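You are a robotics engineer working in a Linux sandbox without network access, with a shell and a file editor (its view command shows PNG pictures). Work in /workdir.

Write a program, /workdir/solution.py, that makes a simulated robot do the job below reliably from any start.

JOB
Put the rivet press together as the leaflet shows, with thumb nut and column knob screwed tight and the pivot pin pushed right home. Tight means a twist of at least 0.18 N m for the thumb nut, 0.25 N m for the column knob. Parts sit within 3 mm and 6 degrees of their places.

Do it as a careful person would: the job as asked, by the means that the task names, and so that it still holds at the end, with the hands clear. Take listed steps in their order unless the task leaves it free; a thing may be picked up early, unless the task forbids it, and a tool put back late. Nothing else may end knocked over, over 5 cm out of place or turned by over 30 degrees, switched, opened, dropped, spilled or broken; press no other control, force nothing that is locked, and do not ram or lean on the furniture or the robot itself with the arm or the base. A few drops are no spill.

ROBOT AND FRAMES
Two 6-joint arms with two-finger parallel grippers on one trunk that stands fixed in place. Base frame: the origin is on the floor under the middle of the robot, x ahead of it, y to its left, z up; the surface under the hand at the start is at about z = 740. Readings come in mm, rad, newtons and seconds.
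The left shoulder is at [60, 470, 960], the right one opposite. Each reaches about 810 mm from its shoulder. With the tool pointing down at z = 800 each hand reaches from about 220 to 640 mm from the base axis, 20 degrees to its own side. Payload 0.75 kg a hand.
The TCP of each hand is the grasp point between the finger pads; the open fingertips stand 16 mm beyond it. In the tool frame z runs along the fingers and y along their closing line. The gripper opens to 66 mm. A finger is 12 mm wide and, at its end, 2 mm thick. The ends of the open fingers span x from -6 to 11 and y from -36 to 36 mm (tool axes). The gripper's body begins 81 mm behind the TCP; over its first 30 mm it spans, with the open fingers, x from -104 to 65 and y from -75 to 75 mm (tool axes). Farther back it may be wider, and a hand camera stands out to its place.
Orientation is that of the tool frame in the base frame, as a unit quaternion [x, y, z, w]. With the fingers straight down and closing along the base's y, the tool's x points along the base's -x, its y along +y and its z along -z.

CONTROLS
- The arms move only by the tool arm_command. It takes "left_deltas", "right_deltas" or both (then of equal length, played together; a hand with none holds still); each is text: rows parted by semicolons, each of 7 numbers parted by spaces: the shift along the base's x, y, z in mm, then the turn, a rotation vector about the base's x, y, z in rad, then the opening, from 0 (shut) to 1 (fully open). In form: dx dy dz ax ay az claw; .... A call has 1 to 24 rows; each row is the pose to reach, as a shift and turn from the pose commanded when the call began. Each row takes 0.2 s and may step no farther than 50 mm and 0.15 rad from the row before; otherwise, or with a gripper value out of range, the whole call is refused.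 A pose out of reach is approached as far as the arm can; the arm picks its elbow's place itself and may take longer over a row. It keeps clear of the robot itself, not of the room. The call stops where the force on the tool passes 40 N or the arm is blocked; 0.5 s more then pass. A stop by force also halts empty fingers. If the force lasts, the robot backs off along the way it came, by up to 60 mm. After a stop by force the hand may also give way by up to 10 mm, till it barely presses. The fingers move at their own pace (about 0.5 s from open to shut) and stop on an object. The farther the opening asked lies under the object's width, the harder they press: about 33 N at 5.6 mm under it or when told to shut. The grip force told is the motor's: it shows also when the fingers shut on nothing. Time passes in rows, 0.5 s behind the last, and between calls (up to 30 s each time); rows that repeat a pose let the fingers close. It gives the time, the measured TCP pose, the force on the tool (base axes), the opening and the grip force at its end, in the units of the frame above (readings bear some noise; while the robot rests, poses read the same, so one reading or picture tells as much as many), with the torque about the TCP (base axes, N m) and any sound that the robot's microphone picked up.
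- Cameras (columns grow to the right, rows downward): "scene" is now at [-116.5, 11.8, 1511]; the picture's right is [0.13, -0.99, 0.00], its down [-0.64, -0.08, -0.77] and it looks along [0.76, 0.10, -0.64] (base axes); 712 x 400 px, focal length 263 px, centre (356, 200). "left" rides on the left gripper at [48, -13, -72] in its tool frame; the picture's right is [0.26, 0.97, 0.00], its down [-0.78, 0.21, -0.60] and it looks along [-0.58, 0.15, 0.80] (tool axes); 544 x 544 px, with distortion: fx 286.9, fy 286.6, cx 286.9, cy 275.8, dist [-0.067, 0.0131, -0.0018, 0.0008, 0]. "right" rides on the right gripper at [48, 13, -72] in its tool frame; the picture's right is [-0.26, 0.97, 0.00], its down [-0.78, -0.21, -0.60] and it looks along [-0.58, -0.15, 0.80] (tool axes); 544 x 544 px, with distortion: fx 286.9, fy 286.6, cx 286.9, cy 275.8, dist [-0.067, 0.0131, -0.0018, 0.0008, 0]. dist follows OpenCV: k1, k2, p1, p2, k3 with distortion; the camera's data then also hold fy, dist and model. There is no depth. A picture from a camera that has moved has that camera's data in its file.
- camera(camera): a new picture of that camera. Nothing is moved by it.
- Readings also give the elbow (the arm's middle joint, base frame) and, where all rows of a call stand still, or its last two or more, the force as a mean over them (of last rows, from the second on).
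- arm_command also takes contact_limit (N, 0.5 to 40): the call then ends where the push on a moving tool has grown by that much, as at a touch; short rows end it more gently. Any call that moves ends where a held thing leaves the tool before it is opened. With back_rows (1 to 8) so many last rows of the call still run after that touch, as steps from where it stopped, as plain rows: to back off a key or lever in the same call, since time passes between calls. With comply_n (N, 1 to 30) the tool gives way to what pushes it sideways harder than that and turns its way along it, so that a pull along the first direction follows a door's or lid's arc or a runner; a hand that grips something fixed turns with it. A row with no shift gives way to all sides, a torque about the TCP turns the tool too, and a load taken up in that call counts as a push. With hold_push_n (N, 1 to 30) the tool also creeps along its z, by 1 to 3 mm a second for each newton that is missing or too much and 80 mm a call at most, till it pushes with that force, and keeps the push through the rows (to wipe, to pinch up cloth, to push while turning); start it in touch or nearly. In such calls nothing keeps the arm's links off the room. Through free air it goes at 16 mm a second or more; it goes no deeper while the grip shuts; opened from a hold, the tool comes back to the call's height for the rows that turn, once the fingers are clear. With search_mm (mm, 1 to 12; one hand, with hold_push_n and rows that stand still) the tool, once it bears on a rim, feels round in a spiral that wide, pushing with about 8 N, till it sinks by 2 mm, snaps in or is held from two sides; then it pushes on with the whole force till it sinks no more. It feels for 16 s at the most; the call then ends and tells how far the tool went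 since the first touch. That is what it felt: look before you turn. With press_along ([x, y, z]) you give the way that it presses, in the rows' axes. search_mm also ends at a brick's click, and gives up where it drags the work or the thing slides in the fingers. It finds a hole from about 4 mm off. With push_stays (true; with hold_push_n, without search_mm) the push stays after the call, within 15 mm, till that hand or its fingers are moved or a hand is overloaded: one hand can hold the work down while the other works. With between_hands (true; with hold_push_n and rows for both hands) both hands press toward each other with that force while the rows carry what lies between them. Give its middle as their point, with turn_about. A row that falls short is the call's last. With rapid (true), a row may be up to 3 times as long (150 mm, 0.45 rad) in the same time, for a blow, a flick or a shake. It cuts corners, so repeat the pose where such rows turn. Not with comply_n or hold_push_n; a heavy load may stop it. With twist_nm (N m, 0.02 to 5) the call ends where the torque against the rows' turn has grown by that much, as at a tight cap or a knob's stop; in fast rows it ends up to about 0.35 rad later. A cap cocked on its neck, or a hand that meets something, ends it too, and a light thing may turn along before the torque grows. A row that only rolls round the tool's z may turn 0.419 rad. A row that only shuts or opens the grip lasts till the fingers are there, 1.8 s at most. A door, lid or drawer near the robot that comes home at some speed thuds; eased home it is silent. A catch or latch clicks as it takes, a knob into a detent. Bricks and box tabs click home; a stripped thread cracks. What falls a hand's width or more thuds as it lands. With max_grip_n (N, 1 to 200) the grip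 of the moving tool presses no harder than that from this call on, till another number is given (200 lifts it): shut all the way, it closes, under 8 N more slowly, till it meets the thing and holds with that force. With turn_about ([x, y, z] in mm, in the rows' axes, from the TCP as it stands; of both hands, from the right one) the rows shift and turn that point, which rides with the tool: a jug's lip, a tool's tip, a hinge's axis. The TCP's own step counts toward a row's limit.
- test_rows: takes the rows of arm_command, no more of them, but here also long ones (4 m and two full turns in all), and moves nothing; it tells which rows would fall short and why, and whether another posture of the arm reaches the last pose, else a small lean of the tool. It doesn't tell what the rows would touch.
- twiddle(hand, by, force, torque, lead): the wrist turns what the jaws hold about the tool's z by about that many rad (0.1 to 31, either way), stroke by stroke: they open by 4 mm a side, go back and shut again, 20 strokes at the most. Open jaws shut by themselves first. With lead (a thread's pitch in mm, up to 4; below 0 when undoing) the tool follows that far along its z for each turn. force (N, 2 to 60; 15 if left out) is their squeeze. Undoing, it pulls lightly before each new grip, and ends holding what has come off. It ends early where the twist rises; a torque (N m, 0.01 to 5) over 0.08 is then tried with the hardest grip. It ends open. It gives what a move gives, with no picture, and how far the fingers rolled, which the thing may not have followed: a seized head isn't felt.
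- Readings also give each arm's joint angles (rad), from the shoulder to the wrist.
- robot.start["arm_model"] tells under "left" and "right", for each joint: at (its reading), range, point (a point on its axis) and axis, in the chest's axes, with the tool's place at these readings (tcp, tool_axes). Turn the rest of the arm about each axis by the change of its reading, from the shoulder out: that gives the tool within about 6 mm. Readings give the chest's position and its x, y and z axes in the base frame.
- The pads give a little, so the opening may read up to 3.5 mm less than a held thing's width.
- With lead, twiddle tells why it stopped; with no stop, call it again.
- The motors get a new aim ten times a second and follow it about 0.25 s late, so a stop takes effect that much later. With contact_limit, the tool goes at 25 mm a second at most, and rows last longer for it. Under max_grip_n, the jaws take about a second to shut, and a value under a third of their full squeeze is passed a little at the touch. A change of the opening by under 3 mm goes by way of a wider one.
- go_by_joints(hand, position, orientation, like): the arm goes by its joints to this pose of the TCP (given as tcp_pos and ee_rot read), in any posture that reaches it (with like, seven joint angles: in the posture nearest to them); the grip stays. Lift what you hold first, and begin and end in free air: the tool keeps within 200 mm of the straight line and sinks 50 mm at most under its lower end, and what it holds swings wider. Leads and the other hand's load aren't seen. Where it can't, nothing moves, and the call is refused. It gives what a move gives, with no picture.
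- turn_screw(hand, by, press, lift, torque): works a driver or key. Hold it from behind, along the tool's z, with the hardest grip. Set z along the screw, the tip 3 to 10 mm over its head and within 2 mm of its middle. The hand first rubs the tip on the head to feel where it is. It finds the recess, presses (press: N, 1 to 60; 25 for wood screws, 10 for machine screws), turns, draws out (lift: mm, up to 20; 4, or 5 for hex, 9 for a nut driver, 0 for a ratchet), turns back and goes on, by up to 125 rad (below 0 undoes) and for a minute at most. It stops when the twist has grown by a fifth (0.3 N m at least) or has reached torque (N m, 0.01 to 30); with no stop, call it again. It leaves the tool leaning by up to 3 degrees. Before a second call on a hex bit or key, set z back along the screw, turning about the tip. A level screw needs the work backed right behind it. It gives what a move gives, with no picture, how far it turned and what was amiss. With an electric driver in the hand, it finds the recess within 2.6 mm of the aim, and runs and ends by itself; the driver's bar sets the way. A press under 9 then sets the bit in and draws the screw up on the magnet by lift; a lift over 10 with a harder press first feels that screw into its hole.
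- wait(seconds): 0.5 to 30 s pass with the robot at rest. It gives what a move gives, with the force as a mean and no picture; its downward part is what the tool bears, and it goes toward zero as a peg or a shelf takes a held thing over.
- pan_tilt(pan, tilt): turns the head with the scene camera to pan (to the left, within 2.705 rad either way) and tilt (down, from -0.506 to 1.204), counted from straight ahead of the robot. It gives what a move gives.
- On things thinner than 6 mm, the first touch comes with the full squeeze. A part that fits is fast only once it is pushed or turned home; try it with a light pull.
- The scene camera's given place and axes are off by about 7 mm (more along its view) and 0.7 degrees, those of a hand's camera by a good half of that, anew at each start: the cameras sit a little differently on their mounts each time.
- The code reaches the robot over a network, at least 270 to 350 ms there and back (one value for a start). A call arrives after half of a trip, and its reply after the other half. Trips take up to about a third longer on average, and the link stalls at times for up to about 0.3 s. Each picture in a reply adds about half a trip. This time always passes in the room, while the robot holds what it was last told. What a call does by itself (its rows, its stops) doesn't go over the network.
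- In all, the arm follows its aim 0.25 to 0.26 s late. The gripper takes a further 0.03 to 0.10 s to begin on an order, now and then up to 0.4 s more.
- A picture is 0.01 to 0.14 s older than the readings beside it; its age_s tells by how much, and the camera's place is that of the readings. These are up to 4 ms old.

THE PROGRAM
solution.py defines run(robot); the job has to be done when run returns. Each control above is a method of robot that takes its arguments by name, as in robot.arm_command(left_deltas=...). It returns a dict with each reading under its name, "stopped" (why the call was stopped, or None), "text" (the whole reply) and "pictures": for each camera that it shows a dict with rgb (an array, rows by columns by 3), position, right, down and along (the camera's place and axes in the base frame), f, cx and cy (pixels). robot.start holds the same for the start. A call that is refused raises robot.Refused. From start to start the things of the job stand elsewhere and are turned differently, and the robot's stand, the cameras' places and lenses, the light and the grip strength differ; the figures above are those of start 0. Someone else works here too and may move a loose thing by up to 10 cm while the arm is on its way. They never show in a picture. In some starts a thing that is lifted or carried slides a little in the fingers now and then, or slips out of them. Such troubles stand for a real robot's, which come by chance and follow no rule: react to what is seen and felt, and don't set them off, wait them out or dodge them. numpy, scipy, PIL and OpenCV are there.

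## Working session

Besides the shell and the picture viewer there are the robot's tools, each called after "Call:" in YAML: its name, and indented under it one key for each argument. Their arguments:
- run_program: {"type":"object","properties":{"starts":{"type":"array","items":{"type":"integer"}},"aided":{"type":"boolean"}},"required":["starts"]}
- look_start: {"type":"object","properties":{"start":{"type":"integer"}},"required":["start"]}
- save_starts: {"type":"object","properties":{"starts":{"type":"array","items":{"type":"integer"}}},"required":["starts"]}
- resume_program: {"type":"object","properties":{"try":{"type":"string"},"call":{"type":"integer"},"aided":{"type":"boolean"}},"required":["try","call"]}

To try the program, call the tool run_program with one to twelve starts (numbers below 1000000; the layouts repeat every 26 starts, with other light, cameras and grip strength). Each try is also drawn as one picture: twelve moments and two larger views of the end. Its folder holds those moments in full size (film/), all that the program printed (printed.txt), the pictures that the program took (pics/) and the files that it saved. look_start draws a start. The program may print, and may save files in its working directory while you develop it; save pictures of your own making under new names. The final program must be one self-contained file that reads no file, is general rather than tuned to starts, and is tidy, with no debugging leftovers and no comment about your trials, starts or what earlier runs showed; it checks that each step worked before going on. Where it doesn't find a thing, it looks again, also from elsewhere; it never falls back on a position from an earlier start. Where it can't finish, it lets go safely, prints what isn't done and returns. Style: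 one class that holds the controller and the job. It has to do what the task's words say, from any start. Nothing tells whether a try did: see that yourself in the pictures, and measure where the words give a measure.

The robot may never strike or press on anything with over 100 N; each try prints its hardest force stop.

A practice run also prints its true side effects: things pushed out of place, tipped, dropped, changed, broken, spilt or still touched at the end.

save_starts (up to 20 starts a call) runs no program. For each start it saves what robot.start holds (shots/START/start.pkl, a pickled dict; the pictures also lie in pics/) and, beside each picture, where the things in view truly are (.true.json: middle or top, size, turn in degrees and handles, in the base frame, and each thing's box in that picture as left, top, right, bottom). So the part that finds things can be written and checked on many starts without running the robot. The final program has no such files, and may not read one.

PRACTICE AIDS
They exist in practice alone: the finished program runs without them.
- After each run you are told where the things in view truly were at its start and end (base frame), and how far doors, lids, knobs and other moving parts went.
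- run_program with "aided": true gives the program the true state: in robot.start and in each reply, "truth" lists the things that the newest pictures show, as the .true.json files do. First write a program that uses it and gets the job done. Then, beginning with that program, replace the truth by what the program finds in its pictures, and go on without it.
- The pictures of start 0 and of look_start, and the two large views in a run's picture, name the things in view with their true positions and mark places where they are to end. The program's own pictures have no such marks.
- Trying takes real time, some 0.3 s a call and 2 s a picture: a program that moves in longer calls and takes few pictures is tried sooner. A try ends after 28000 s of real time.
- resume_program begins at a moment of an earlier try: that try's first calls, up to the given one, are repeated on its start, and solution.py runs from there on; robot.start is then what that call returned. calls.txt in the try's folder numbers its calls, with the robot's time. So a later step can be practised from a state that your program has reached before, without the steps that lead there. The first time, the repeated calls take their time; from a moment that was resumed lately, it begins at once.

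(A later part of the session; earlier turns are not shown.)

```bash
cd /workdir; wc -l src/*.py; cat src/c_arm.py
```

```text
   284 src/a_geom.py
   201 src/b_see.py
   153 src/c_arm.py
   173 src/d_parts.py
   156 src/e_find.py
   200 src/f_state.py
   234 src/g_move.py
   149 src/h_view.py
   151 src/i_plan.py
   110 src/j_handle.py
   225 src/k_mount.py
   109 src/l_drag.py
   116 src/m_job.py
  2261 total
from b_see import *


# ---------------------------------------------------------------- arms

SHOULDER = np.array([60.0, 470.0, 960.0])
UPPER_ARM, FOREARM, TOOL_LENGTH = np.array([60.0, 0.0, 300.0]), 300.0, 199.7
FLANGE = np.array([[0, 0, 1], [0, 1, 0], [-1, 0, 0.0]])
# The joints are the waist, shoulder, elbow, forearm roll, wrist pitch and wrist roll, kept off their stops.
JOINTS_LOW = np.array([-2.0, -1.2, 0.44, -2.2, 0.2, -2.9])
JOINTS_HIGH = np.array([2.0, 1.19, 2.7, 2.2, 2.05, 2.9])
JOINT_STIFFNESS = np.array([150.0, 300.0, 300.0, 150.0, 170.0, 100.0])  # N m / rad
JOINT_FRICTION = np.array([3.0, 19.0, 9.0, 3.0, 4.5, 4.0]) / 1000  # how far a joint trails its aim
JOINT_SAG = np.array([0.0, -18.0, -6.0, 0.0, -3.0, 0.0]) / 1000  # how far its aim has to lead it against its weight
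STEADY_BEND = 1.1  # an elbow that is straighter than this makes the hand unsteady
SHOULDER_TORQUE, GRAVITY = 11.7, 9.81
DOWN = np.diag([-1.0, 1.0, -1.0])


def links(shoulder, q):
    """The tool's pose at these joint angles, and a point and the direction of each joint's axis."""
    waist = turn(EZ * q[0])
    elbow = shoulder + waist @ turn(EY * q[1]) @ UPPER_ARM
    forearm = waist @ turn(EY * (q[1] + q[2] - np.pi / 2))
    wrist = elbow + FOREARM * forearm[:, 0]
    pitched = forearm @ turn(EX * q[3]) @ turn(EY * q[4])
    return Record(tool=pose(wrist + TOOL_LENGTH * pitched[:, 0], pitched @ turn(EX * q[5]) @ FLANGE),
                  points=np.array([shoulder, shoulder, elbow, wrist, wrist, wrist]),
                  axes=np.array([EZ, waist[:, 1], waist[:, 1], forearm[:, 0], pitched[:, 1], pitched[:, 0]]))


def joint_angles(shoulder, T):
    """Joint angles for one tool pose or a stack; out of reach the elbow comes out stretched."""
    x, y, z = np.moveaxis(T[..., :3, 3] - TOOL_LENGTH * T[..., :3, 2] - shoulder, -1, 0)
    upper, crank = norm(UPPER_ARM), np.arctan2(UPPER_ARM[0], UPPER_ARM[2])
    waist = np.arctan2(y, x)
    bend = np.arccos(np.clip((x * x + y * y + z * z - upper ** 2 - FOREARM ** 2) / (2 * upper * FOREARM), -1, 1))
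    lean = np.arctan2(np.hypot(x, y), z) - np.arctan2(FOREARM * np.sin(bend), upper + FOREARM * np.cos(bend))
    M = (spun(EY, np.pi / 2 - lean - bend) @ spun(EZ, -waist) @ T)[..., :3, :3] @ FLANGE.T
    return np.stack([waist, lean - crank, bend + crank, np.arctan2(M[..., 1, 0], -M[..., 2, 0]),
                     np.arccos(np.clip(M[..., 0, 0], -1, 1)), np.arctan2(M[..., 0, 1], M[..., 0, 2])], -1)


def strain(q):
    """How awkward a posture is: 0 at ease, growing toward the limits, inf beyond them."""
    margin = np.minimum(q - JOINTS_LOW, JOINTS_HIGH - q)
    cost = (np.maximum(1 - margin / 0.35, 0) ** 2).sum(-1) + 0.15 * q[..., 3] ** 2 + 0.03 * q[..., 5] ** 2
    return np.where(margin.min(-1) > 0, cost, np.inf)


def shoulder_reserve(q, mass):
    """How much more torque (N m) the shoulder has than it needs to raise the arm with a load, for a stack too."""
    lean, slope = q[..., 1], q[..., 1] + q[..., 2] - np.pi / 2
    elbow = UPPER_ARM[2] * np.sin(lean) + UPPER_ARM[0] * np.cos(lean)
    wrist = elbow + FOREARM * np.cos(slope)
    tool = wrist + TOOL_LENGTH * (np.cos(slope) * np.cos(q[..., 4]) - np.sin(slope) * np.sin(q[..., 4]) * np.cos(q[..., 3]))
    return SHOULDER_TORQUE - (0.75 * elbow + 0.6 * wrist + (0.6 + mass) * tool) * GRAVITY / 1000


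def leverage(arm, point):
    """How a point of the tool moves and turns with each joint (6 x 6)."""
    return np.c_[cross(arm.axes, point - arm.points), arm.axes].T


# ---------------------------------------------------------------- hands

FULL_GAP = 66.0
PAD = np.array([2.7, 0.0, 12.0])  # where the fingers pinch, in the tool frame
LEFT_CAMERA = pose((48.2, -12.75, -71.9), turn(turn_vector([[0.2557, -0.776, -0.5768], [0.9668, 0.2052, 0.1528],
                                                            [0, -0.5966, 0.8025]])))
RIGHT_CAMERA = np.diag([1, -1, 1, 1.0]) @ LEFT_CAMERA @ np.diag([-1, 1, 1, 1.0])
# A finger's straight edges and its solids, with the jaws shut; the other finger is its mirror image.
FINGER_LINES = np.array([[(7.5, 0.0, 16.8), (-2.1, 0.0, 16.5)], [(-2.2, 0.0, 15.8), (-26.1, 6.6, -50.6)],
                         [(7.6, 1.8, 17.8), (17.6, 23.1, -31.8)], [(1.6, 1.9, -0.8), (-17.4, 7.0, -54.0)]])
FINGER = [solid(corners) for corners in (
    [(7.6, 0, 16.5), (-2.2, 0, 16.5), (7.6, 1.6, 16.5), (-2.2, 1.6, 16.5), (-27.5, 7, -50), (-25.5, 7, -57),
     (17.5, 6, -36), (16.5, 25, -32), (17.5, 8, -58)],
    [(17.5, 6, -36), (16.5, 25, -32), (26.5, 6, -47), (28.5, 7, -53), (24.5, 7, -59), (24.5, 28, -45),
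     (26.5, 28, -52), (22.5, 28, -58)],
    [(19.5, 7, -56), (-19.5, 7, -56), (19.5, 7, -80), (-19.5, 7, -80), (19.5, 28, -56), (19.5, 28, -80)])]
# The rail, the camera, the housing on the back of the hand and the wrist.
PALM = [solid([(x, y, z) for x in xs for y in ys for z in zs]) for xs, ys, zs in (
    ((-23, 23), (-76, 76), (-100, -70)), ((23, 65), (-26, 26), (-105, -69)), ((-105, -23), (-25, 25), (-140, -84)),
    ((-40, 40), (-42, 42), (-225, -100)))]


def skin_of(solids):
    """Points on the solids of a hand, closest together toward the fingertips."""
    weights = np.array([(i, j, 32 - i - j) for i in range(33) for j in range(33 - i)]) / 32
    points = np.vstack([s.corners for s in solids] + [weights @ face for s in solids for face in s.faces])
    cell = np.select([points[:, 2] > -4, points[:, 2] > -40, points[:, 2] > -68], [3.0, 6.0, 10.0], 15.0)
    first = np.unique(np.c_[np.floor(points / cell[:, None]), cell], axis=0, return_index=True)[1]
    return points[first]


FINGER_SKIN, PALM_SKIN = skin_of(FINGER), skin_of(PALM)


def finger_frames(gap):
    return [pose(EY * side * gap / 2, np.diag([1, side, 1])) for side in (1, -1)]


def hand_skin(gap):
    """Points on the hand (tool frame), and the extra berth that each needs for its distance from the pads."""
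    points = np.vstack([apply(T, FINGER_SKIN) for T in finger_frames(gap)] + [PALM_SKIN])
    return points, 0.05 * np.maximum(PAD[2] - 10 - points[:, 2], 0)


def hand_solids(tool, gap):
    return [(s, tool @ T) for T in finger_frames(gap) for s in FINGER] + [(s, tool) for s in PALM]


def mask_fingers(view, tool, gap):
    covered = np.zeros(view.clear.shape, np.uint8)
    for part, T in hand_solids(tool, gap)[:2 * len(FINGER)]:
        pixels = np.clip(project(view, apply(T, part.corners))[0], -3000, 3000)
        cv2.fillConvexPoly(covered, cv2.convexHull(np.rint(pixels).astype(np.int32)), 1)
    view.clear = cv2.dilate(covered, np.ones((9, 9), np.uint8)) == 0


def camera_mount(view, nominal, gap):
    """Where a camera really sits on its hand, from the edges of the fingers in its picture.

    These edges run side by side, so the fit is begun at the best of many places all around the nominal one.
    """
    along = np.linspace(0.06, 0.94, 30)[:, None]
    lines = [apply(T, a + (b - a) * along[::4 if norm(b - a) < 20 else 1])
             for a, b in FINGER_LINES for T in finger_frames(gap)]
    points = np.vstack(lines)
    tangents = np.vstack([np.tile(unit(line[-1] - line[0]), (len(line), 1)) for line in lines])
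    prior = np.diag([1 / 3.5 ** 2] * 3 + [1 / 0.005 ** 2] * 3)

    def nearness(T, blur):
        view.T = T
        pixels, depth, normal, _ = trace(view, points, tangents)
        column, row = np.rint(pixels).astype(int).clip(0, np.subtract(view.clear.shape[::-1], 1)).T
        near = edge_maps(view, blur)[direction_bins(normal), row, column]
        return np.where(in_sight(view, pixels, depth), near, 130).mean()

    def refined(T):
        view.T = T
        for spread in np.repeat([4, 2.5, 1.5, 1, 0.7], 2):
            pixels, depth, normal, slope = trace(view, points, tangents)
            offset, trust = edge_offsets(view, pixels, normal, spread)
            weight = 0.3 * trust * in_sight(view, pixels, depth) / spread ** 2
            J = -np.c_[slope, cross(points - view.T[:3, 3], slope)]
            view.T = nudged(view.T, np.linalg.solve(prior + J.T @ (J * weight[:, None]),
                                                    prior @ difference(nominal, view.T) + J.T @ (weight * offset)))
        return view.T

    shifts = np.mgrid[-10:11:2, -10:11:2, -16:17:2].reshape(3, -1).T @ nominal[:3, :3].T
    starts = sorted(shifted(nominal, shifts), key=lambda T: -nearness(T, 4))[:30]
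    return max(map(refined, starts), key=lambda T: nearness(T, 0))
```

```bash
cd /workdir; cat src/d_parts.py src/f_state.py
```

```text
from c_arm import *


# ---------------------------------------------------------------- the press

TABLE = 740.0
BOARD = 8.8
PLATFORM = shape(200, box((-200, 190), (-650, 650), (TABLE, 840), "black"))

BODIES = {
    "foot": shape(5, box((-60, 60), (-90, 90), (2, 24), "teal", 2), box((-11, 11), (44, 66), (24, 116), "steel", 1),
                  post(0, 55, (116, 130), 7.8, "steel", 1), post(0, -50, (24, 40), 32, "teal", 0.3),
                  post(0, -50, (24, 40), 12.4), post(-42, -5, (24, 35), 6, "steel", 1),
                  post(42, -5, (24, 40), 5.8, "steel", 1)),
    "die board": shape(8, box((-125, 125), (-100, 100), (0, BOARD), "board", 0.5),
                       box((35, 65), (-80, -50), (BOARD, 20), "wood"),
                       box((-80, -40), (-69, -56), (BOARD, 17), "wood"),
                       post(50, 0, (BOARD, 17), 5, "wood"), post(50, 60, (BOARD, 17), 7, "wood")),
    "ram board": shape(8, box((-125, 125), (-100, 100), (0, BOARD), "board", 0.5),
                       box((-28, 8), (42, 78), (BOARD, 39), "wood"), post(-10, 0, (BOARD, 17), 14, "wood", 1),
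                       box((62.5, 67.5), (59, 82.5), (BOARD, 16.5), "wood"),
                       box((82.5, 87.5), (59, 82.5), (BOARD, 16.5), "wood"),
                       box((68, 82), (18, 32), (BOARD, 17), "wood"), box((2, 14), (-69, -61), (BOARD, 16.5), "wood"),
                       box((-37, -31), (-74, -56), (BOARD, 26), "wood"),
                       box((-15, -9), (-74, -56), (BOARD, 26), "wood")),
    "leaflet": shape(12, moved(box((0, 3), (-210, 210), (0, 303), "paper"), spun(EY, 30 * DEG))),
    "die": shape(2, post(0, 0, (0, 14), 11.6, "brass", 0.5), post(0, 0, (14, 28), 22, "brass", 0.7)),
    "guide": shape(3, box((-53, 53), (-8, 14), (0, 8), "orange"), box((-22, 22), (-14, -8), (0, 32), "orange", 0.5),
                   post(-42, 3, (0, 8), 7), post(42, 3, (0, 8), 7)),
    "thumb nut": shape(2, post(0, 0, (0, 24), 14, "steel"), post(0, 0, (24, 36), 26.5, "steel")),
    "spacer": shape(3, box((-18, 18), (-18, 18), (0, 64), "steel"), box((-11.4, 11.4), (-11.4, 11.4), (0, 64))),
    "head": shape(4, box((-18, 18), (-73, 73), (0, 32), "teal"), box((-11.4, 11.4), (41.1, 63.9), (0, 32)),
                  box((-16, -7.8), (-31.7, 1.1), (32, 87.3), "teal"), box((7.8, 16), (-31.7, 1.1), (32, 87.3), "teal"),
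                  box((-7.8, 7.8), (-31.7, 1.1), (32, 68.3), "teal"), box((-7.8, 7.8), (-28.2, -2.4), (63, 68.3)),
                  post(0, -52.5, (32, 35), 30.7, "teal"), post(0, -52.5, (32, 35), 24.7),
                  post(0, -52.5, (0, 32), 14.6), rod((-16, -15.3, 75.3), (16, -15.3, 75.3), 9)),
    "knob": shape(2.5, post(0, 0, (0, 14), 29.6, "black"), post(0, 0, (14, 30), 37.3, "black")),
    "spring": shape(2, post(0, 0, (0.5, 26), 21, "steel", 1), post(0, 0, (0.5, 26), 17)),
    "ram": shape(2.5, post(0, 0, (0, 9), 10.5, "brass"), post(0, 0, (9, 78), 13.8, "steel", 0.5),
                 post(0, 0, (78, 90), 24.5, "black", 1)),
    "lever": shape(3, box((-6.9, 6.9), (59, 83), (0, 24), "black"), box((-6.8, 6.8), (14.4, 59), (8.2, 24), "black"),
                   rod((0, 15.4, 20), (0, -25.5, 40), 9.4, "steel"), rod((0, -25, 40), (0, -77.5, 67), 17.8, "red"),
                   rod((-6.9, 71, 12), (6.9, 71, 12), 9)),
    "pin": shape(2, post(0, 0, (0, 38), 7.8, "steel", 1), post(0, 0, (38, 54), 17.4, "brass")),
}

# Turns that leave a part as it is.
UNIQUE = pose()[None]
ROUND = spun(EZ, np.arange(24) * np.pi / 12)


def reversible(turns, height):
    return np.vstack([turns, turns @ pose(height * EZ, turn(EX * np.pi))])


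def leaning(*degrees):
    """The upward direction, in its own frame, of a round part whose axis leans that much."""
    return [turn(EY * angle * DEG) @ EZ for angle in degrees]


def part(on, seat, depth, pinches, twins, rests, lead=(0, 0, 0), way=EZ, pitch=None, twist=None, mass=0.08, push=3.0,
         slack=0.0, drop=0.0):
    """A part's seat on another, how far out along `way` its point `lead` meets the rim, its pinches and its rests.

    A pinch is (point, closing axis, width, cost); a rest is the part's own direction that points up. `slack` is
    how far the pictures may mistake its height, `drop` how far it may be left to slide home by itself.
    """
    return Record(on=on, seat=seat, depth=depth, pinches=pinches, twins=twins, rests=rests, lead=lead, way=way,
                  pitch=pitch, twist=twist, mass=mass, push=push, slack=slack, drop=drop)


# The parts in the order of the leaflet.
PARTS = {
    "die": part("foot", pose((0, -50, 26)), 14, [((0, 0, 22.5), EX, 22, 0), ((0, 0, 5), EX, 11.6, 1)], ROUND,
                leaning(0, 90, 180)),
    "guide": part("foot", pose((0, -8, 24)), 16,
                  [((0, -11, 22), EY, 6, 0.8), ((0, -11, 22), EX, 44, 0), ((0, -11, 7), EX, 44, 1.5),
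                   ((0, -6, 24), EX, 44, 3), ((0, 6, 4), EZ, 8, 1)],
                  UNIQUE, [EZ, EY, -EY], lead=(42, 3, 0)),
    "thumb nut": part("foot", pose((42, -5, 32)), 8, [((0, 0, 30), EX, 26.5, 0), ((0, 0, 12), EX, 14, 1)], ROUND,
                      leaning(0, 75, 90, 180), pitch=1.0, twist=0.18),
    "spacer": part("foot", pose((0, 55, 24)), 92, [((0, 0, 48), EX, 36, 0), ((0, 0, 34), EX, 36, 0.2)],
                   reversible(ROUND[::6], 64), [EZ, EX], mass=0.15),
    "head": part("foot", pose((0, 2.5, 88)), 28, [((0, -7, 52), EX, 32, 0), ((0, -15.3, 48), EY, 32.8, 1)],
                 UNIQUE, [EZ, EX, -EX], lead=(0, 52.5, 0), mass=0.46),
    "knob": part("foot", pose((0, 55, 121)), 10, [((0, 0, 22), EX, 37.3, 0)], ROUND, leaning(0, 75, 90, 180),
                 pitch=1.25, twist=0.25),
    "spring": part("head", pose((0, -52.5, 32)), 3, [((0, 0, 17), EX, 21, 0)], reversible(ROUND, 26.5),
                   leaning(0, 90), slack=2.5),
    "ram": part("head", pose((0, -52.5, -19)), 77, [((0, 0, 85), EX, 24.5, 0), ((0, 0, 62), EX, 13.8, 0.5)],
                ROUND, leaning(0, 86, 180), mass=0.13, drop=26.0),
    "lever": part("head", pose((0, -86.3, 63.3)), 24, [((0, 30, 18), EX, 13.6, 0)], UNIQUE, [EZ, EX, -EX],
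                  lead=(0, 71, 0)),
    "pin": part("head", pose((-22, -15.3, 75.3), turn(EY * np.pi / 2)), 38, [((0, 0, 47), EX, 17.4, 0)],
                ROUND, leaning(90, 83, 180), way=EX, push=7.0),
}
SPARE = 14.0  # how much wider than a part the fingers are opened around it
RUN_UP = 40.0  # how far the hand stands back before it takes a part


def resting(body, up, yaws=0.0):
    """Poses of a body that rests on z = 0 with its middle over the origin and `up` pointing up."""
    T = pose(axes=aligning(up, EZ))
    return spun(EZ, yaws) @ shifted(T, -np.r_[apply(T, body.middle)[:2], apply(T, body.point)[:, 2].min()])


def grips_of(body, pinches, threaded=False):
    """The tool poses, in a body's frame, in which the hand can come, pinch it and touch it nowhere else.

    A threaded part that is taken from above is held on the wrist's axis.
    """
    rows = []
    for point, axis, width, cost in pinches:
        shut, wide = hand_skin(width)[0], hand_skin(width + SPARE)[0]
        swept = np.vstack([wide - back * EZ for back in np.linspace(0, RUN_UP, 6)])
        ahead = -EY if axis[2] else -EZ
        for side in (1, -1):
            first = np.array([cross(side * axis, ahead), side * axis, ahead]).T
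            for pitch in np.arange(-18, 18) * 10 * DEG:
                T = pose(point, first @ turn(EY * pitch)) @ pose(-PAD * (EZ if threaded and not pitch else 1))
                if (body_distance(body, pose(), apply(T, shut), 3).min() > -0.6
                        and body_distance(body, pose(), apply(T, swept), 5).min() > 3):
                    rows.append((T, width, cost, not pitch))
    return Record(**dict(zip(("T", "width", "cost", "axial"), map(np.array, zip(*rows)))))


# ---------------------------------------------------------------- dragging the foot

# Here, and at its mirror image, the whole press is well within one arm's reach and the pin's side faces the right.
WORKPLACE = pose((320, 110, TABLE), turn(EZ * -110 * DEG))
BOSS = np.array([0.0, -50.0, 33.5])  # where the foot is gripped
BOSS_PINCHES = [(BOSS, turn(EZ * angle * DEG) @ EY, 32, 0) for angle in range(0, 180, 15)]
TRAIL = 160.0  # how far behind its boss the dragged foot pivots
FOOT_DRAG = 37.0  # N, with all its weight on the table
LONGEST_PULL = 110.0  # the boss creeps out of the fingers, so they take a new grip after that


def on_plan(T):
    """Where a foot has its boss and which way that points, as complex numbers."""
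    return complex(*apply(T, BOSS)[:2]), -complex(*unit(T[:2, 1]))


def off_plan(boss, ahead):
    flat = pose(np.stack([boss.real, boss.imag, np.full(np.shape(boss), TABLE)], -1))
    return flat @ spun(EZ, np.angle(1j * ahead)) @ pose(-BOSS * (1, 1, 0))


def misplacement(boss, ahead):
    """How far the foot is from the nearer workplace; under 1 is near enough."""
    goal, facing = on_plan(WORKPLACE)
    boss, ahead = np.where(np.imag(boss) < 0, np.conj([boss, ahead]), [boss, ahead])
    off = boss - goal - 50 * (ahead - facing)
    return (off.real / 30) ** 2 + (off.imag / 40) ** 2 + (np.angle(ahead / facing) / (30 * DEG)) ** 2


def trailing(boss, ahead, stops):
    """The foot on plan (by leg, step and way) as its boss is led through the stops (by leg and way)."""
    share, bosses, aheads = np.linspace(0, 1, 11)[:, None], [], []
    for stop in stops:
        way = stop - boss + 1e-6
        askew = 2 * np.arctan(np.tan(np.angle(ahead / way) / 2) * np.exp(-share * np.abs(way) / TRAIL))
        bosses.append(boss + share * way)
        aheads.append(np.exp(1j * (np.angle(way) + askew)))
        boss, ahead = stop, aheads[-1][-1]
    return np.array(bosses), np.array(aheads)


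def floor_plan(body, T):
    """A function that tells how far points on plan are outside a body."""
    free = np.ones((400, 600), np.uint8)
    cv2.fillConvexPoly(free, cv2.convexHull(np.int32(apply(T, body.skin)[:, 1::-1] / 2 + (300, 0))), 0)
    distance = 2 * (cv2.distanceTransform(free, cv2.DIST_L2, 5) - cv2.distanceTransform(1 - free, cv2.DIST_L2, 5))
    return lambda points: distance[np.int16(points.real / 2).clip(0, 399), np.int16(points.imag / 2 + 300).clip(0, 599)]
from e_find import *


# ---------------------------------------------------------------- the job

# What a hand's readings may be off by: joint zeros, tool and shoulder places, stray (which changes as the arm
# moves) and the camera's mount.
HAND_DOUBT = np.r_[np.array([1.3, 0.8, 0.9, 4.5, 2.0, 2.5]) * DEG, [3.0, 2.0, 6.0], [2.0] * 3,
                   [0.7] * 3, [0.3 * DEG] * 3, [0.3] * 3, [0.15 * DEG] * 3]
STRAY = np.arange(12, 18)
GRIP_DOUBT = np.array([0.8, 0.8, 0.8, 1.5 * DEG, 3 * DEG, 1.5 * DEG])  # how a part may shift about the pads
# How far off a thing may be where it is first seen: a loose part, a large thing, and that laid flat on the table.
FOUND_DOUBT = np.array([4, 4, 4, 7 * DEG, 7 * DEG, 8 * DEG])
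LANDMARK_DOUBT = np.array([12, 12, 10, 3 * DEG, 3 * DEG, 7 * DEG])
FLAT_DOUBT = np.array([12, 12, 0.3, 0.003, 0.003, 4 * DEG])
DRAGGED_DOUBT = np.array([6, 6, 0.3, 0.003, 0.003, 3 * DEG])
SHOVED_DOUBT = np.array([1.2, 1.2, 0.4, 0.4 * DEG, 0.4 * DEG, 2 * DEG])
LANDMARKS = ("foot", "die board", "ram board")
SCAN = 2 * np.pi * np.minimum(np.arange(24) / 22, 1)  # phases of one to and fro that ends at rest
PATIENCE = 20  # how many steps in a row may bring no further part onto the press
STROKE = 2.7  # how far the wrist rolls either way when screwing


class Setback(Exception):
    """A step that did not work out."""


class RivetPressJob:
    """Drives both arms, keeps track of hands and parts with a Kalman filter, and does the assembly."""

    def __init__(self, robot):
        self.robot = robot
        self.hands = []
        for side, name, nominal in ((1, "left", LEFT_CAMERA), (-1, "right", RIGHT_CAMERA)):
            mount = camera_mount(develop(robot.start["pictures"][name]), nominal, robot.start[name + "_finger_gap"])
            self.hands.append(Record(
                name=name, side=side, shoulder=SHOULDER * (1, side, 1), mount=mount, error=np.zeros(24),
                slots=24 * len(self.hands) + np.arange(24), read=None, aim=None, opening=FULL_GAP, load=None,
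                sag=JOINT_SAG.copy(), friction=JOINT_FRICTION.copy(), going=np.zeros(6), give=np.zeros(6)))
        self.things = {name: Record(name=name, body=body, T=None, holder=None, slots=48 + 6 * i + np.arange(6))
                       for i, (name, body) in enumerate(BODIES.items())}
        self.grips = {name: grips_of(BODIES[name], part.pinches, part.twist) for name, part in PARTS.items()}
        self.grips["foot"] = grips_of(BODIES["foot"], BOSS_PINCHES)
        self.begun, self.mounted, self.squeeze, self.sweeps = [], [], 25.0, cycle(SWEEPS)
        self.cov = np.diag(np.r_[HAND_DOUBT, HAND_DOUBT, np.ones(6 * len(BODIES))] ** 2)
        self.note(robot.start)

    # ------------------------------------------------------------ where hands and things are

    def other(self, hand):
        return self.hands[hand is self.hands[0]]

    def note(self, reply):
        """Takes in the readings of a reply."""
        for hand in self.hands:
            read = pose(reply[hand.name + "_tcp_pos"], Rotation.from_quat(reply[hand.name + "_ee_rot"]).as_matrix())
            if hand.read is not None:
                moved = difference(read, hand.read)
                kept = np.exp(-max(norm(moved[:3]) + 150 * norm(moved[3:]) - 0.6, 0) / 200)
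                stray = hand.slots[STRAY]
                hand.error[STRAY] *= kept
                self.cov[stray] *= kept
                self.cov[:, stray] *= kept
                self.cov[stray, stray] += (1 - kept ** 2) * HAND_DOUBT[STRAY] ** 2
            hand.read, hand.q = read, joint_angles(hand.shoulder, read)
            hand.gap = reply[hand.name + "_finger_gap"]
            hand.force = np.array(reply.get(hand.name + "_mean force", reply[hand.name + "_ft_force"]))
            hand.twist = -float(read[:3, 2] @ reply[hand.name + "_torque"])
        self.readings = reply
        return reply

    def tool(self, hand, q=None, error=None):
        """Where the tool truly is at the given joint readings (by default the present ones)."""
        q, error = hand.q if q is None else q, hand.error if error is None else error
        return nudged(links(hand.shoulder + error[9:12], q + error[:6]).tool @ pose(error[6:9]), error[STRAY])

    def camera(self, hand, error=None):
        error = hand.error if error is None else error
        return self.tool(hand, error=error) @ nudged(hand.mount, error[18:])

    def posture(self, hand, T):
        """The joint readings at which the tool truly is at T (one pose or a stack)."""
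        stray = hand.error[STRAY]
        T = pose(T[..., :3, 3] - stray[:3], turn(-stray[3:]) @ T[..., :3, :3]) @ pose(-hand.error[6:9])
        return joint_angles(hand.shoulder + hand.error[9:12], T) - hand.error[:6]

    def place(self, thing):
        """A thing's pose in the base frame; that of a held thing is kept in the tool frame."""
        return self.tool(thing.holder) @ thing.T if thing.holder else thing.T

    def believe(self, thing, T, cov, holder=None):
        """Starts afresh with a thing at the base frame pose T."""
        back = inverse(self.tool(holder)) if holder else np.eye(4)
        axes = np.kron(np.eye(2), back[:3, :3])
        thing.T, thing.holder = back @ T, holder
        self.cov[thing.slots] = self.cov[:, thing.slots] = 0
        self.cov[np.ix_(thing.slots, thing.slots)] = axes @ cov @ axes.T

    def forget(self, thing):
        for name in [thing.name] + self.mounted * (thing.name == "foot"):
            self.things[name].T = self.things[name].holder = None
        if thing.name in self.mounted:
            self.mounted.remove(thing.name)

    def unsettle(self, thing, times):
        """Allows for a thing having shifted: about the pads if it is held, and the foot with all that is on it."""
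        if thing.holder:
            group, centre, doubt = [thing], PAD, GRIP_DOUBT
        elif thing.name in PARTS:
            group, centre = [thing], apply(thing.T, thing.body.middle)
            doubt = FOUND_DOUBT / 4 if thing.name in self.mounted else SHOVED_DOUBT
        else:
            group = [thing] + [self.things[name] for name in self.mounted]
            centre, doubt = thing.T[:3, 3], FLAT_DOUBT / 10
        spread = np.zeros((len(self.cov), 6))
        for member in group:
            spread[member.slots] = times * lever_arm(member.T[:3, 3] - centre) * doubt
        self.cov += spread @ spread.T

    def standing(self, *without):
        """(body, pose) of each thing whose place is known."""
        return [(t.body, self.place(t)) for t in self.things.values()
                if t.T is not None and not any(t is w for w in without)]

    def sensitivity(self, hand, frame):
        """How frame(hand, error=...) is nudged by each entry of the filter's state."""
        J, T = np.zeros((6, len(self.cov))), frame(hand)
        for slot, step in zip(hand.slots, 1e-4 * np.eye(24)):
            J[:, slot] = difference(frame(hand, error=hand.error + step), T) / 1e-4
        return J

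    def correct(self, change):
        for hand in self.hands:
            hand.error += change[hand.slots]
        for thing in self.things.values():
            if thing.T is not None:
                thing.T = nudged(thing.T, change[thing.slots])

    def snap(self, hand):
        """A new picture from a hand's camera."""
        view = develop(self.robot.camera(camera=hand.name)["pictures"][hand.name])
        view.hand, view.T, view.readings, view.fits = hand, self.camera(hand), self.readings, {}
        mask_fingers(view, self.tool(hand), hand.gap)
        return view

    def measure(self, view, thing):
        """Corrects hands and things by what the picture shows of one thing; tells whether it was seen."""
        hand, mate = view.hand, self.other(view.hand)
        for last in (False, True):
            view.T, T = self.camera(hand), self.place(thing)
            view.screens = hand_solids(self.tool(mate), mate.gap)
            H = -lever_arm(T[:3, 3] - view.T[:3, 3]) @ self.sensitivity(hand, self.camera)
            if thing.holder:
                tool = self.tool(thing.holder)
                H += lever_arm(T[:3, 3] - tool[:3, 3]) @ self.sensitivity(thing.holder, self.tool)
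            H[:, thing.slots] = np.kron(np.eye(2), tool[:3, :3] if thing.holder else np.eye(3))
            doubt = H @ self.cov @ H.T
            fit = view.fits[thing.name] = fit_pose([view], thing.body, T, doubt, self.standing(thing))
            if fit is None or fit.surprise > 6 or min(fit.match - 0.2, fit.share) < (0.15 if fit.doubt < 6 else 0.3):
                return False
            gain = self.cov @ H.T @ np.linalg.inv(doubt)
            self.correct(gain @ fit.step)
            if last or norm(fit.step[:3]) < 8:
                self.cov -= gain @ (doubt - fit.cov) @ gain.T
                self.cov = (self.cov + self.cov.T) / 2
                view.T = self.camera(hand)
                return True

    def look(self, hand):
        return self.study(self.snap(hand))

    def sighted(self, hand, thing):
        """A new picture that shows a thing, which is sought ever farther from where it should be."""
        view = self.look(hand)
        for times in (2, 5, 10):
            if thing.name in view.seen:
                break
            self.unsettle(thing, times)
            if self.measure(view, thing):
                view.seen.add(thing.name)
        if thing.name not in view.seen:
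            if not thing.holder:
                self.forget(thing)
            raise Setback("the " + thing.name + " is not where it should be")
        return view

    def study(self, view):
        """Measures every known thing in a picture, the largest first."""
        sizes, view.T = {}, self.camera(view.hand)
        for thing in self.things.values():
            if thing.T is not None and thing.name != "leaflet":
                T = self.place(thing)
                distance = norm(apply(T, thing.body.middle) - view.T[:3, 3])
                share = in_sight(view, *project(view, apply(T, thing.body.point))).mean()
                if share > 0.15 and distance < 450:
                    sizes[thing.name] = share * thing.body.radius / distance
        view.seen = {name for name in sorted(sizes, key=sizes.get, reverse=True)
                     if self.measure(view, self.things[name])}
        view.maps = {}
        return view
```

```bash
cd /workdir; cat src/g_move.py
```

```text
class RivetPressJob:
    # ------------------------------------------------------------ moving

    @staticmethod
    def mass(hand):
        return PARTS[hand.load.name].mass if hand.load else 0.0

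    def give(self, hand, q, push):
        """How far the joints' aims have to lead them to carry the load and to push (N) at the pads."""
        arm = links(hand.shoulder, q)
        force = push + self.mass(hand) * GRAVITY * EZ
        return force @ leverage(arm, apply(arm.tool, PAD))[:3] / 1000 / JOINT_STIFFNESS

    def take_over(self, hand):
        """Commands the hand to stay where it is, so that its aim is known exactly."""
        hand.going, hand.give = np.zeros(6), self.give(hand, hand.q, 0)
        hand.aim = links(hand.shoulder, hand.q + hand.sag + hand.give).tool
        with suppress(self.robot.Refused):
            self.note(self.robot.go_by_joints(hand=hand.name, position=hand.aim[:3, 3].tolist(),
                                              orientation=Rotation.from_matrix(hand.aim[:3, :3]).as_quat().tolist()))

    def command(self, hand, steps, **options):
        """Plays up to 24 rows, each a nudge of the hand's aim; returns why the arm stopped, if it did."""
        text = "; ".join(" ".join(f"{value:.5f}" for value in (*step, hand.opening / FULL_GAP)) for step in steps)
        try:
            stopped = self.note(self.robot.arm_command(**{hand.name + "_deltas": text}, **options))["stopped"]
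        except self.robot.Refused as refusal:
            raise Setback(str(refusal)) from refusal
        hand.aim = nudged(hand.aim, steps[-1])
        if stopped:
            self.take_over(hand)
        return stopped

    def send(self, hand, aims, **options):
        """Commands joint aims, in as many rows as they need."""
        poses, last = [], hand.aim
        for T in (links(hand.shoulder, q).tool for q in aims):
            step = difference(T, last)
            poses.extend(between(last, T, int(max(norm(step[:3]) / 49, norm(step[3:]) / 0.148)) + 1))
            last = T
        for first in range(0, len(poses), 24):
            stopped = self.command(hand, [difference(T, hand.aim) for T in poses[first:first + 24]], **options)
            if stopped:
                return stopped
        return None

    def paced(self, hand, path):
        """The path with postures put in where the shoulder could not rise fast enough."""
        for a, b in zip([hand.q, *path], path):
            pace = max(0.022 * shoulder_reserve(a, self.mass(hand)), 0.005)
            yield from np.linspace(a, b, int(max(a[1] - b[1], 0) / pace) + 2)[1:]

    def follow(self, hand, path, push=np.zeros(3), free=True, **options):
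        """Leads the joints through postures, aiming ahead by their friction and by a push (N) at the pads.

        A joint that has no way to go is aimed at the middle of its friction, where it neither creeps nor presses.
        """
        aims, anchor, travelled = [], hand.q.copy(), np.zeros(6)
        idle = np.abs(np.subtract(path, hand.q)).max(0) <= 0.0007
        held = np.where(idle & (hand.going != 0), hand.q + hand.sag, joint_angles(hand.shoulder, hand.aim) - hand.give)
        hand.going = hand.going * ~idle
        for q in self.paced(hand, path):
            change = q - anchor
            moving = np.abs(change) > np.where(change * hand.going > 0, 0.0002, 0.0007)
            travelled = np.where(moving, np.where(change * hand.going > 0, travelled, 0) + np.abs(change), travelled)
            hand.going, anchor = np.where(moving, np.sign(change), hand.going), np.where(moving, q, anchor)
            held = np.where(moving, q + hand.sag + hand.going * hand.friction, held)
            hand.give = self.give(hand, q, push)
            aims.append(held + hand.give)
        stopped = self.send(hand, aims, **options)
        if free and not stopped:
            miss = (held - hand.q - hand.sag - hand.going * hand.friction) * (travelled > 0)
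            if np.abs(miss).max() > 0.04:
                self.take_over(hand)
            else:
                hand.sag = JOINT_SAG + np.clip(hand.sag + 0.7 * miss - JOINT_SAG, -JOINT_FRICTION - 0.002,
                                               JOINT_FRICTION + 0.002)
                hand.friction = np.clip(hand.friction + 0.2 * miss * hand.going, JOINT_FRICTION / 2, 2 * JOINT_FRICTION)
        return stopped

    def relax(self, hand):
        self.follow(hand, [hand.q], free=False)

    def inching(self, hand, point, shift):
        """The posture that shifts a point of the tool by a few mm with the wrist and just one more joint."""
        J = leverage(links(hand.shoulder, hand.q + hand.error[:6]), point)[:3]
        joints = [np.abs(cross(J[:, 3], J[:, 4]) @ J[:, :3]).argmax(), 3, 4]
        change = np.zeros(6)
        change[joints] = np.linalg.solve(J[:, joints], shift)
        change[:3] *= norm(J[:, :3] @ change[:3]) > 0.7
        return hand.q + change

    def roll(self, hand, angle, step=0.4, **options):
        """Turns the wrist alone, to the given joint angle."""
        by = angle - joint_angles(hand.shoulder, hand.aim)[5]
        angles = np.linspace(0, by, int(abs(by) / step) + 2)[1:]
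        return self.command(hand, np.outer(angles, np.r_[0, 0, 0, hand.aim[:3, 2]]), **options)

    def set_gap(self, hand, gap, **options):
        """Opens or shuts the fingers where the hand is."""
        hand.opening = float(np.clip(gap, 0, FULL_GAP))
        return self.send(hand, [joint_angles(hand.shoulder, hand.aim)] * 2, **options)

    def straight(self, hand, T, step):
        """Postures along the straight way of the tool to T, slowing down at its end."""
        start = self.tool(hand)
        way = difference(T, start)
        count = int((norm(way[:3]) + 150 * norm(way[3:])) / step) + 2
        eased = 1 - (1 - np.arange(1, count + 1) / count) ** 1.5
        path = self.posture(hand, nudged(start, np.outer(eased, way)))
        if path[:, 2].min() < JOINTS_LOW[2] - 0.1 or np.abs(np.diff(path, axis=0)).max() > 1:
            raise Setback("the arm does not reach that far")
        return path

    def slide(self, hand, T, step=12.0):
        """Moves the tool straight to T through free air."""
        self.expect_free(self.follow(hand, self.straight(hand, T, step)))

    def bear(self, hand, T, push=np.zeros(3), step=2.5):
        """Moves the tool straight toward T while it may be in touch with something."""
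        return self.follow(hand, self.straight(hand, T, step), push, free=False)

    @staticmethod
    def expect_free(stopped):
        if stopped:
            raise Setback(stopped)

    # ------------------------------------------------------------ keeping clear

    def obstacles(self, hand, *without):
        """What a hand has to keep clear of: things, the robot's platform and the other arm."""
        mate = self.other(hand)
        return Record(bodies=self.standing(hand.load, *without) + [(PLATFORM, np.eye(4))],
                      arms=[self.arm_shape(mate, mate.q, mate.gap)])

    def arm_shape(self, hand, q, gap):
        tool = self.tool(hand, q)
        shoulder, _, elbow, wrist = links(hand.shoulder, q + hand.error[:6]).points[:4]
        return Record(tool=tool, solids=hand_solids(tool, gap),
                      bones=np.vstack([np.linspace(shoulder, elbow, 9), np.linspace(elbow, wrist, 9)]))

    def room(self, hand, T, gap, obstacles, cargo=None, enough=20.0):
        """The least clearance (up to `enough`) of the hand at T and of cargo, given as points of the tool frame."""
        points, berth = hand_skin(gap)
        if cargo is not None:
            points, berth = np.vstack([points, cargo]), np.r_[berth, np.zeros(len(cargo))]
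        bones = links(hand.shoulder, self.posture(hand, T) + hand.error[:6]).points[2:4]
        points, berth = np.vstack([apply(T, points), np.linspace(*bones, 9)]), np.r_[berth, np.full(9, 45.0)]
        least = min(enough, (points[:, 2] - berth).min() - TABLE)
        low, high = (points - berth[:, None]).min(0) - enough, (points + berth[:, None]).max(0) + enough
        for body, place in obstacles.bodies:
            middle, half = apply(place, body.middle), np.abs(place[:3, :3]) @ body.bounds.half
            if least > 0 and np.all(middle + half > low) and np.all(middle - half < high):
                least = min(least, (body_distance(body, place, points, enough + berth) - berth).min())
        for arm in obstacles.arms if least > 0 else ():
            least = min(least, (cdist(points, arm.bones).min(1) - berth).min() - 60)
            near = cdist(points, [apply(arm.tool, (0, 0, -70))])[:, 0] < 190 + berth
            for part, place in arm.solids if near.any() else ():
                distance = solid_distance(part, apply(inverse(place), points[near]))
                least = min(least, (distance - berth[near]).min() - 12)
        return least

    def cargo(self, hand):
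        return apply(hand.load.T, hand.load.body.skin) if hand.load else None

    def passable(self, hand, a, b, obstacles, berth):
        """Whether the hand can go from posture a to b by its joints; near a and b it may be as close as there."""
        gap, cargo = max(hand.gap, hand.opening), self.cargo(hand)
        ends = [self.room(hand, self.tool(hand, q), gap, obstacles, cargo) for q in (a, b)]
        length = np.abs(b - a) @ (550, 550, 400, 200, 220, 110) * 0.6
        share = (np.arange(int(length / 14) + 1) + 0.5) / (int(length / 14) + 1)
        for t in np.random.default_rng(0).permutation(share):
            needed = min(berth, ends[0] - 1 + 0.1 * t * length, ends[1] - 1 + 0.1 * (1 - t) * length)
            q = a + t * (b - a)
            if b[1] < a[1] - 0.02 and shoulder_reserve(q, self.mass(hand)) < 0.2:
                return False
            if self.room(hand, self.tool(hand, q), gap, obstacles, cargo) < needed:
                return False
        return True

    def lifted(self, hand, q, height):
        """Postures above the given one, drawn toward the shoulder as far as reach demands."""
        T = self.tool(hand, q)
        inward = unit((hand.shoulder - T[:3, 3]) * (1, 1, 0))
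        options = self.posture(hand, shifted(T, height * EZ + np.outer(np.linspace(0, height, 6), inward)))
        return list(options[np.isfinite(strain(options))][:1])

    def home_pose(self, hand):
        return pose((330, 400 * hand.side, 1030), turn(EZ * -0.25 * hand.side) @ turn(EY * -0.25) @ DOWN)

    def route(self, hand, goal):
        """Postures that lead to the goal posture clear of everything, or None."""
        obstacles, start = self.obstacles(hand), hand.q
        home = self.posture(hand, self.home_pose(hand))
        ways = [[]]
        for height in (50, 110, 190):
            up, down = self.lifted(hand, start, height), self.lifted(hand, goal, height)
            ways += [up, down, up + down]
        for height in (0, 60, 130):
            ways.append(self.lifted(hand, start, height) + [home] + self.lifted(hand, goal, height))
        random = np.random.default_rng(1)
        for _ in range(60):
            ways.append([q + random.normal(size=6) * (0.1, 0.15, 0.2, 0.1, 0.15, 0.1) - (0, 0.15, 0, 0, 0, 0)
                         for q in (start, (start + goal) / 2, goal)])
        gap, cargo = max(hand.gap, hand.opening), self.cargo(hand)
        for berth in (18, 9):
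            for way in ways:
                stops = [start] + way + [goal]
                if (all(np.isfinite(strain(q)) and self.room(hand, self.tool(hand, q), gap, obstacles, cargo) >= berth
                        for q in way)
                        and all(self.passable(hand, a, b, obstacles, berth) for a, b in zip(stops, stops[1:]))):
                    return stops
        return None

    def travel(self, hand, T):
        """Moves the hand to T on a way that is clear."""
        goal = self.posture(hand, T)
        stops = self.route(hand, goal) if np.isfinite(strain(goal)) else None
        if stops is None:
            raise Setback("there is no clear way for the " + hand.name + " hand")
        path = []
        for a, b in zip(stops, stops[1:]):
            way = difference(self.tool(hand, b), self.tool(hand, a))
            count = int(max(norm(way[:3]) / 30, norm(way[3:]) / 0.11, np.abs(b - a).max() / 0.11)) + 2
            t = np.arange(1, count + 1)[:, None] / count
            path.extend(a + (b - a) * (t - 0.6 * np.sin(2 * np.pi * t) / (2 * np.pi)))
        self.expect_free(self.follow(hand, path + [goal]))

    def go_home(self, hand):
        home = self.home_pose(hand)
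        if norm(difference(home, self.tool(hand))[:3]) > 30:
            if not self.route(hand, self.posture(hand, home)):
                self.draw_back(hand)
            self.travel(hand, home)
```

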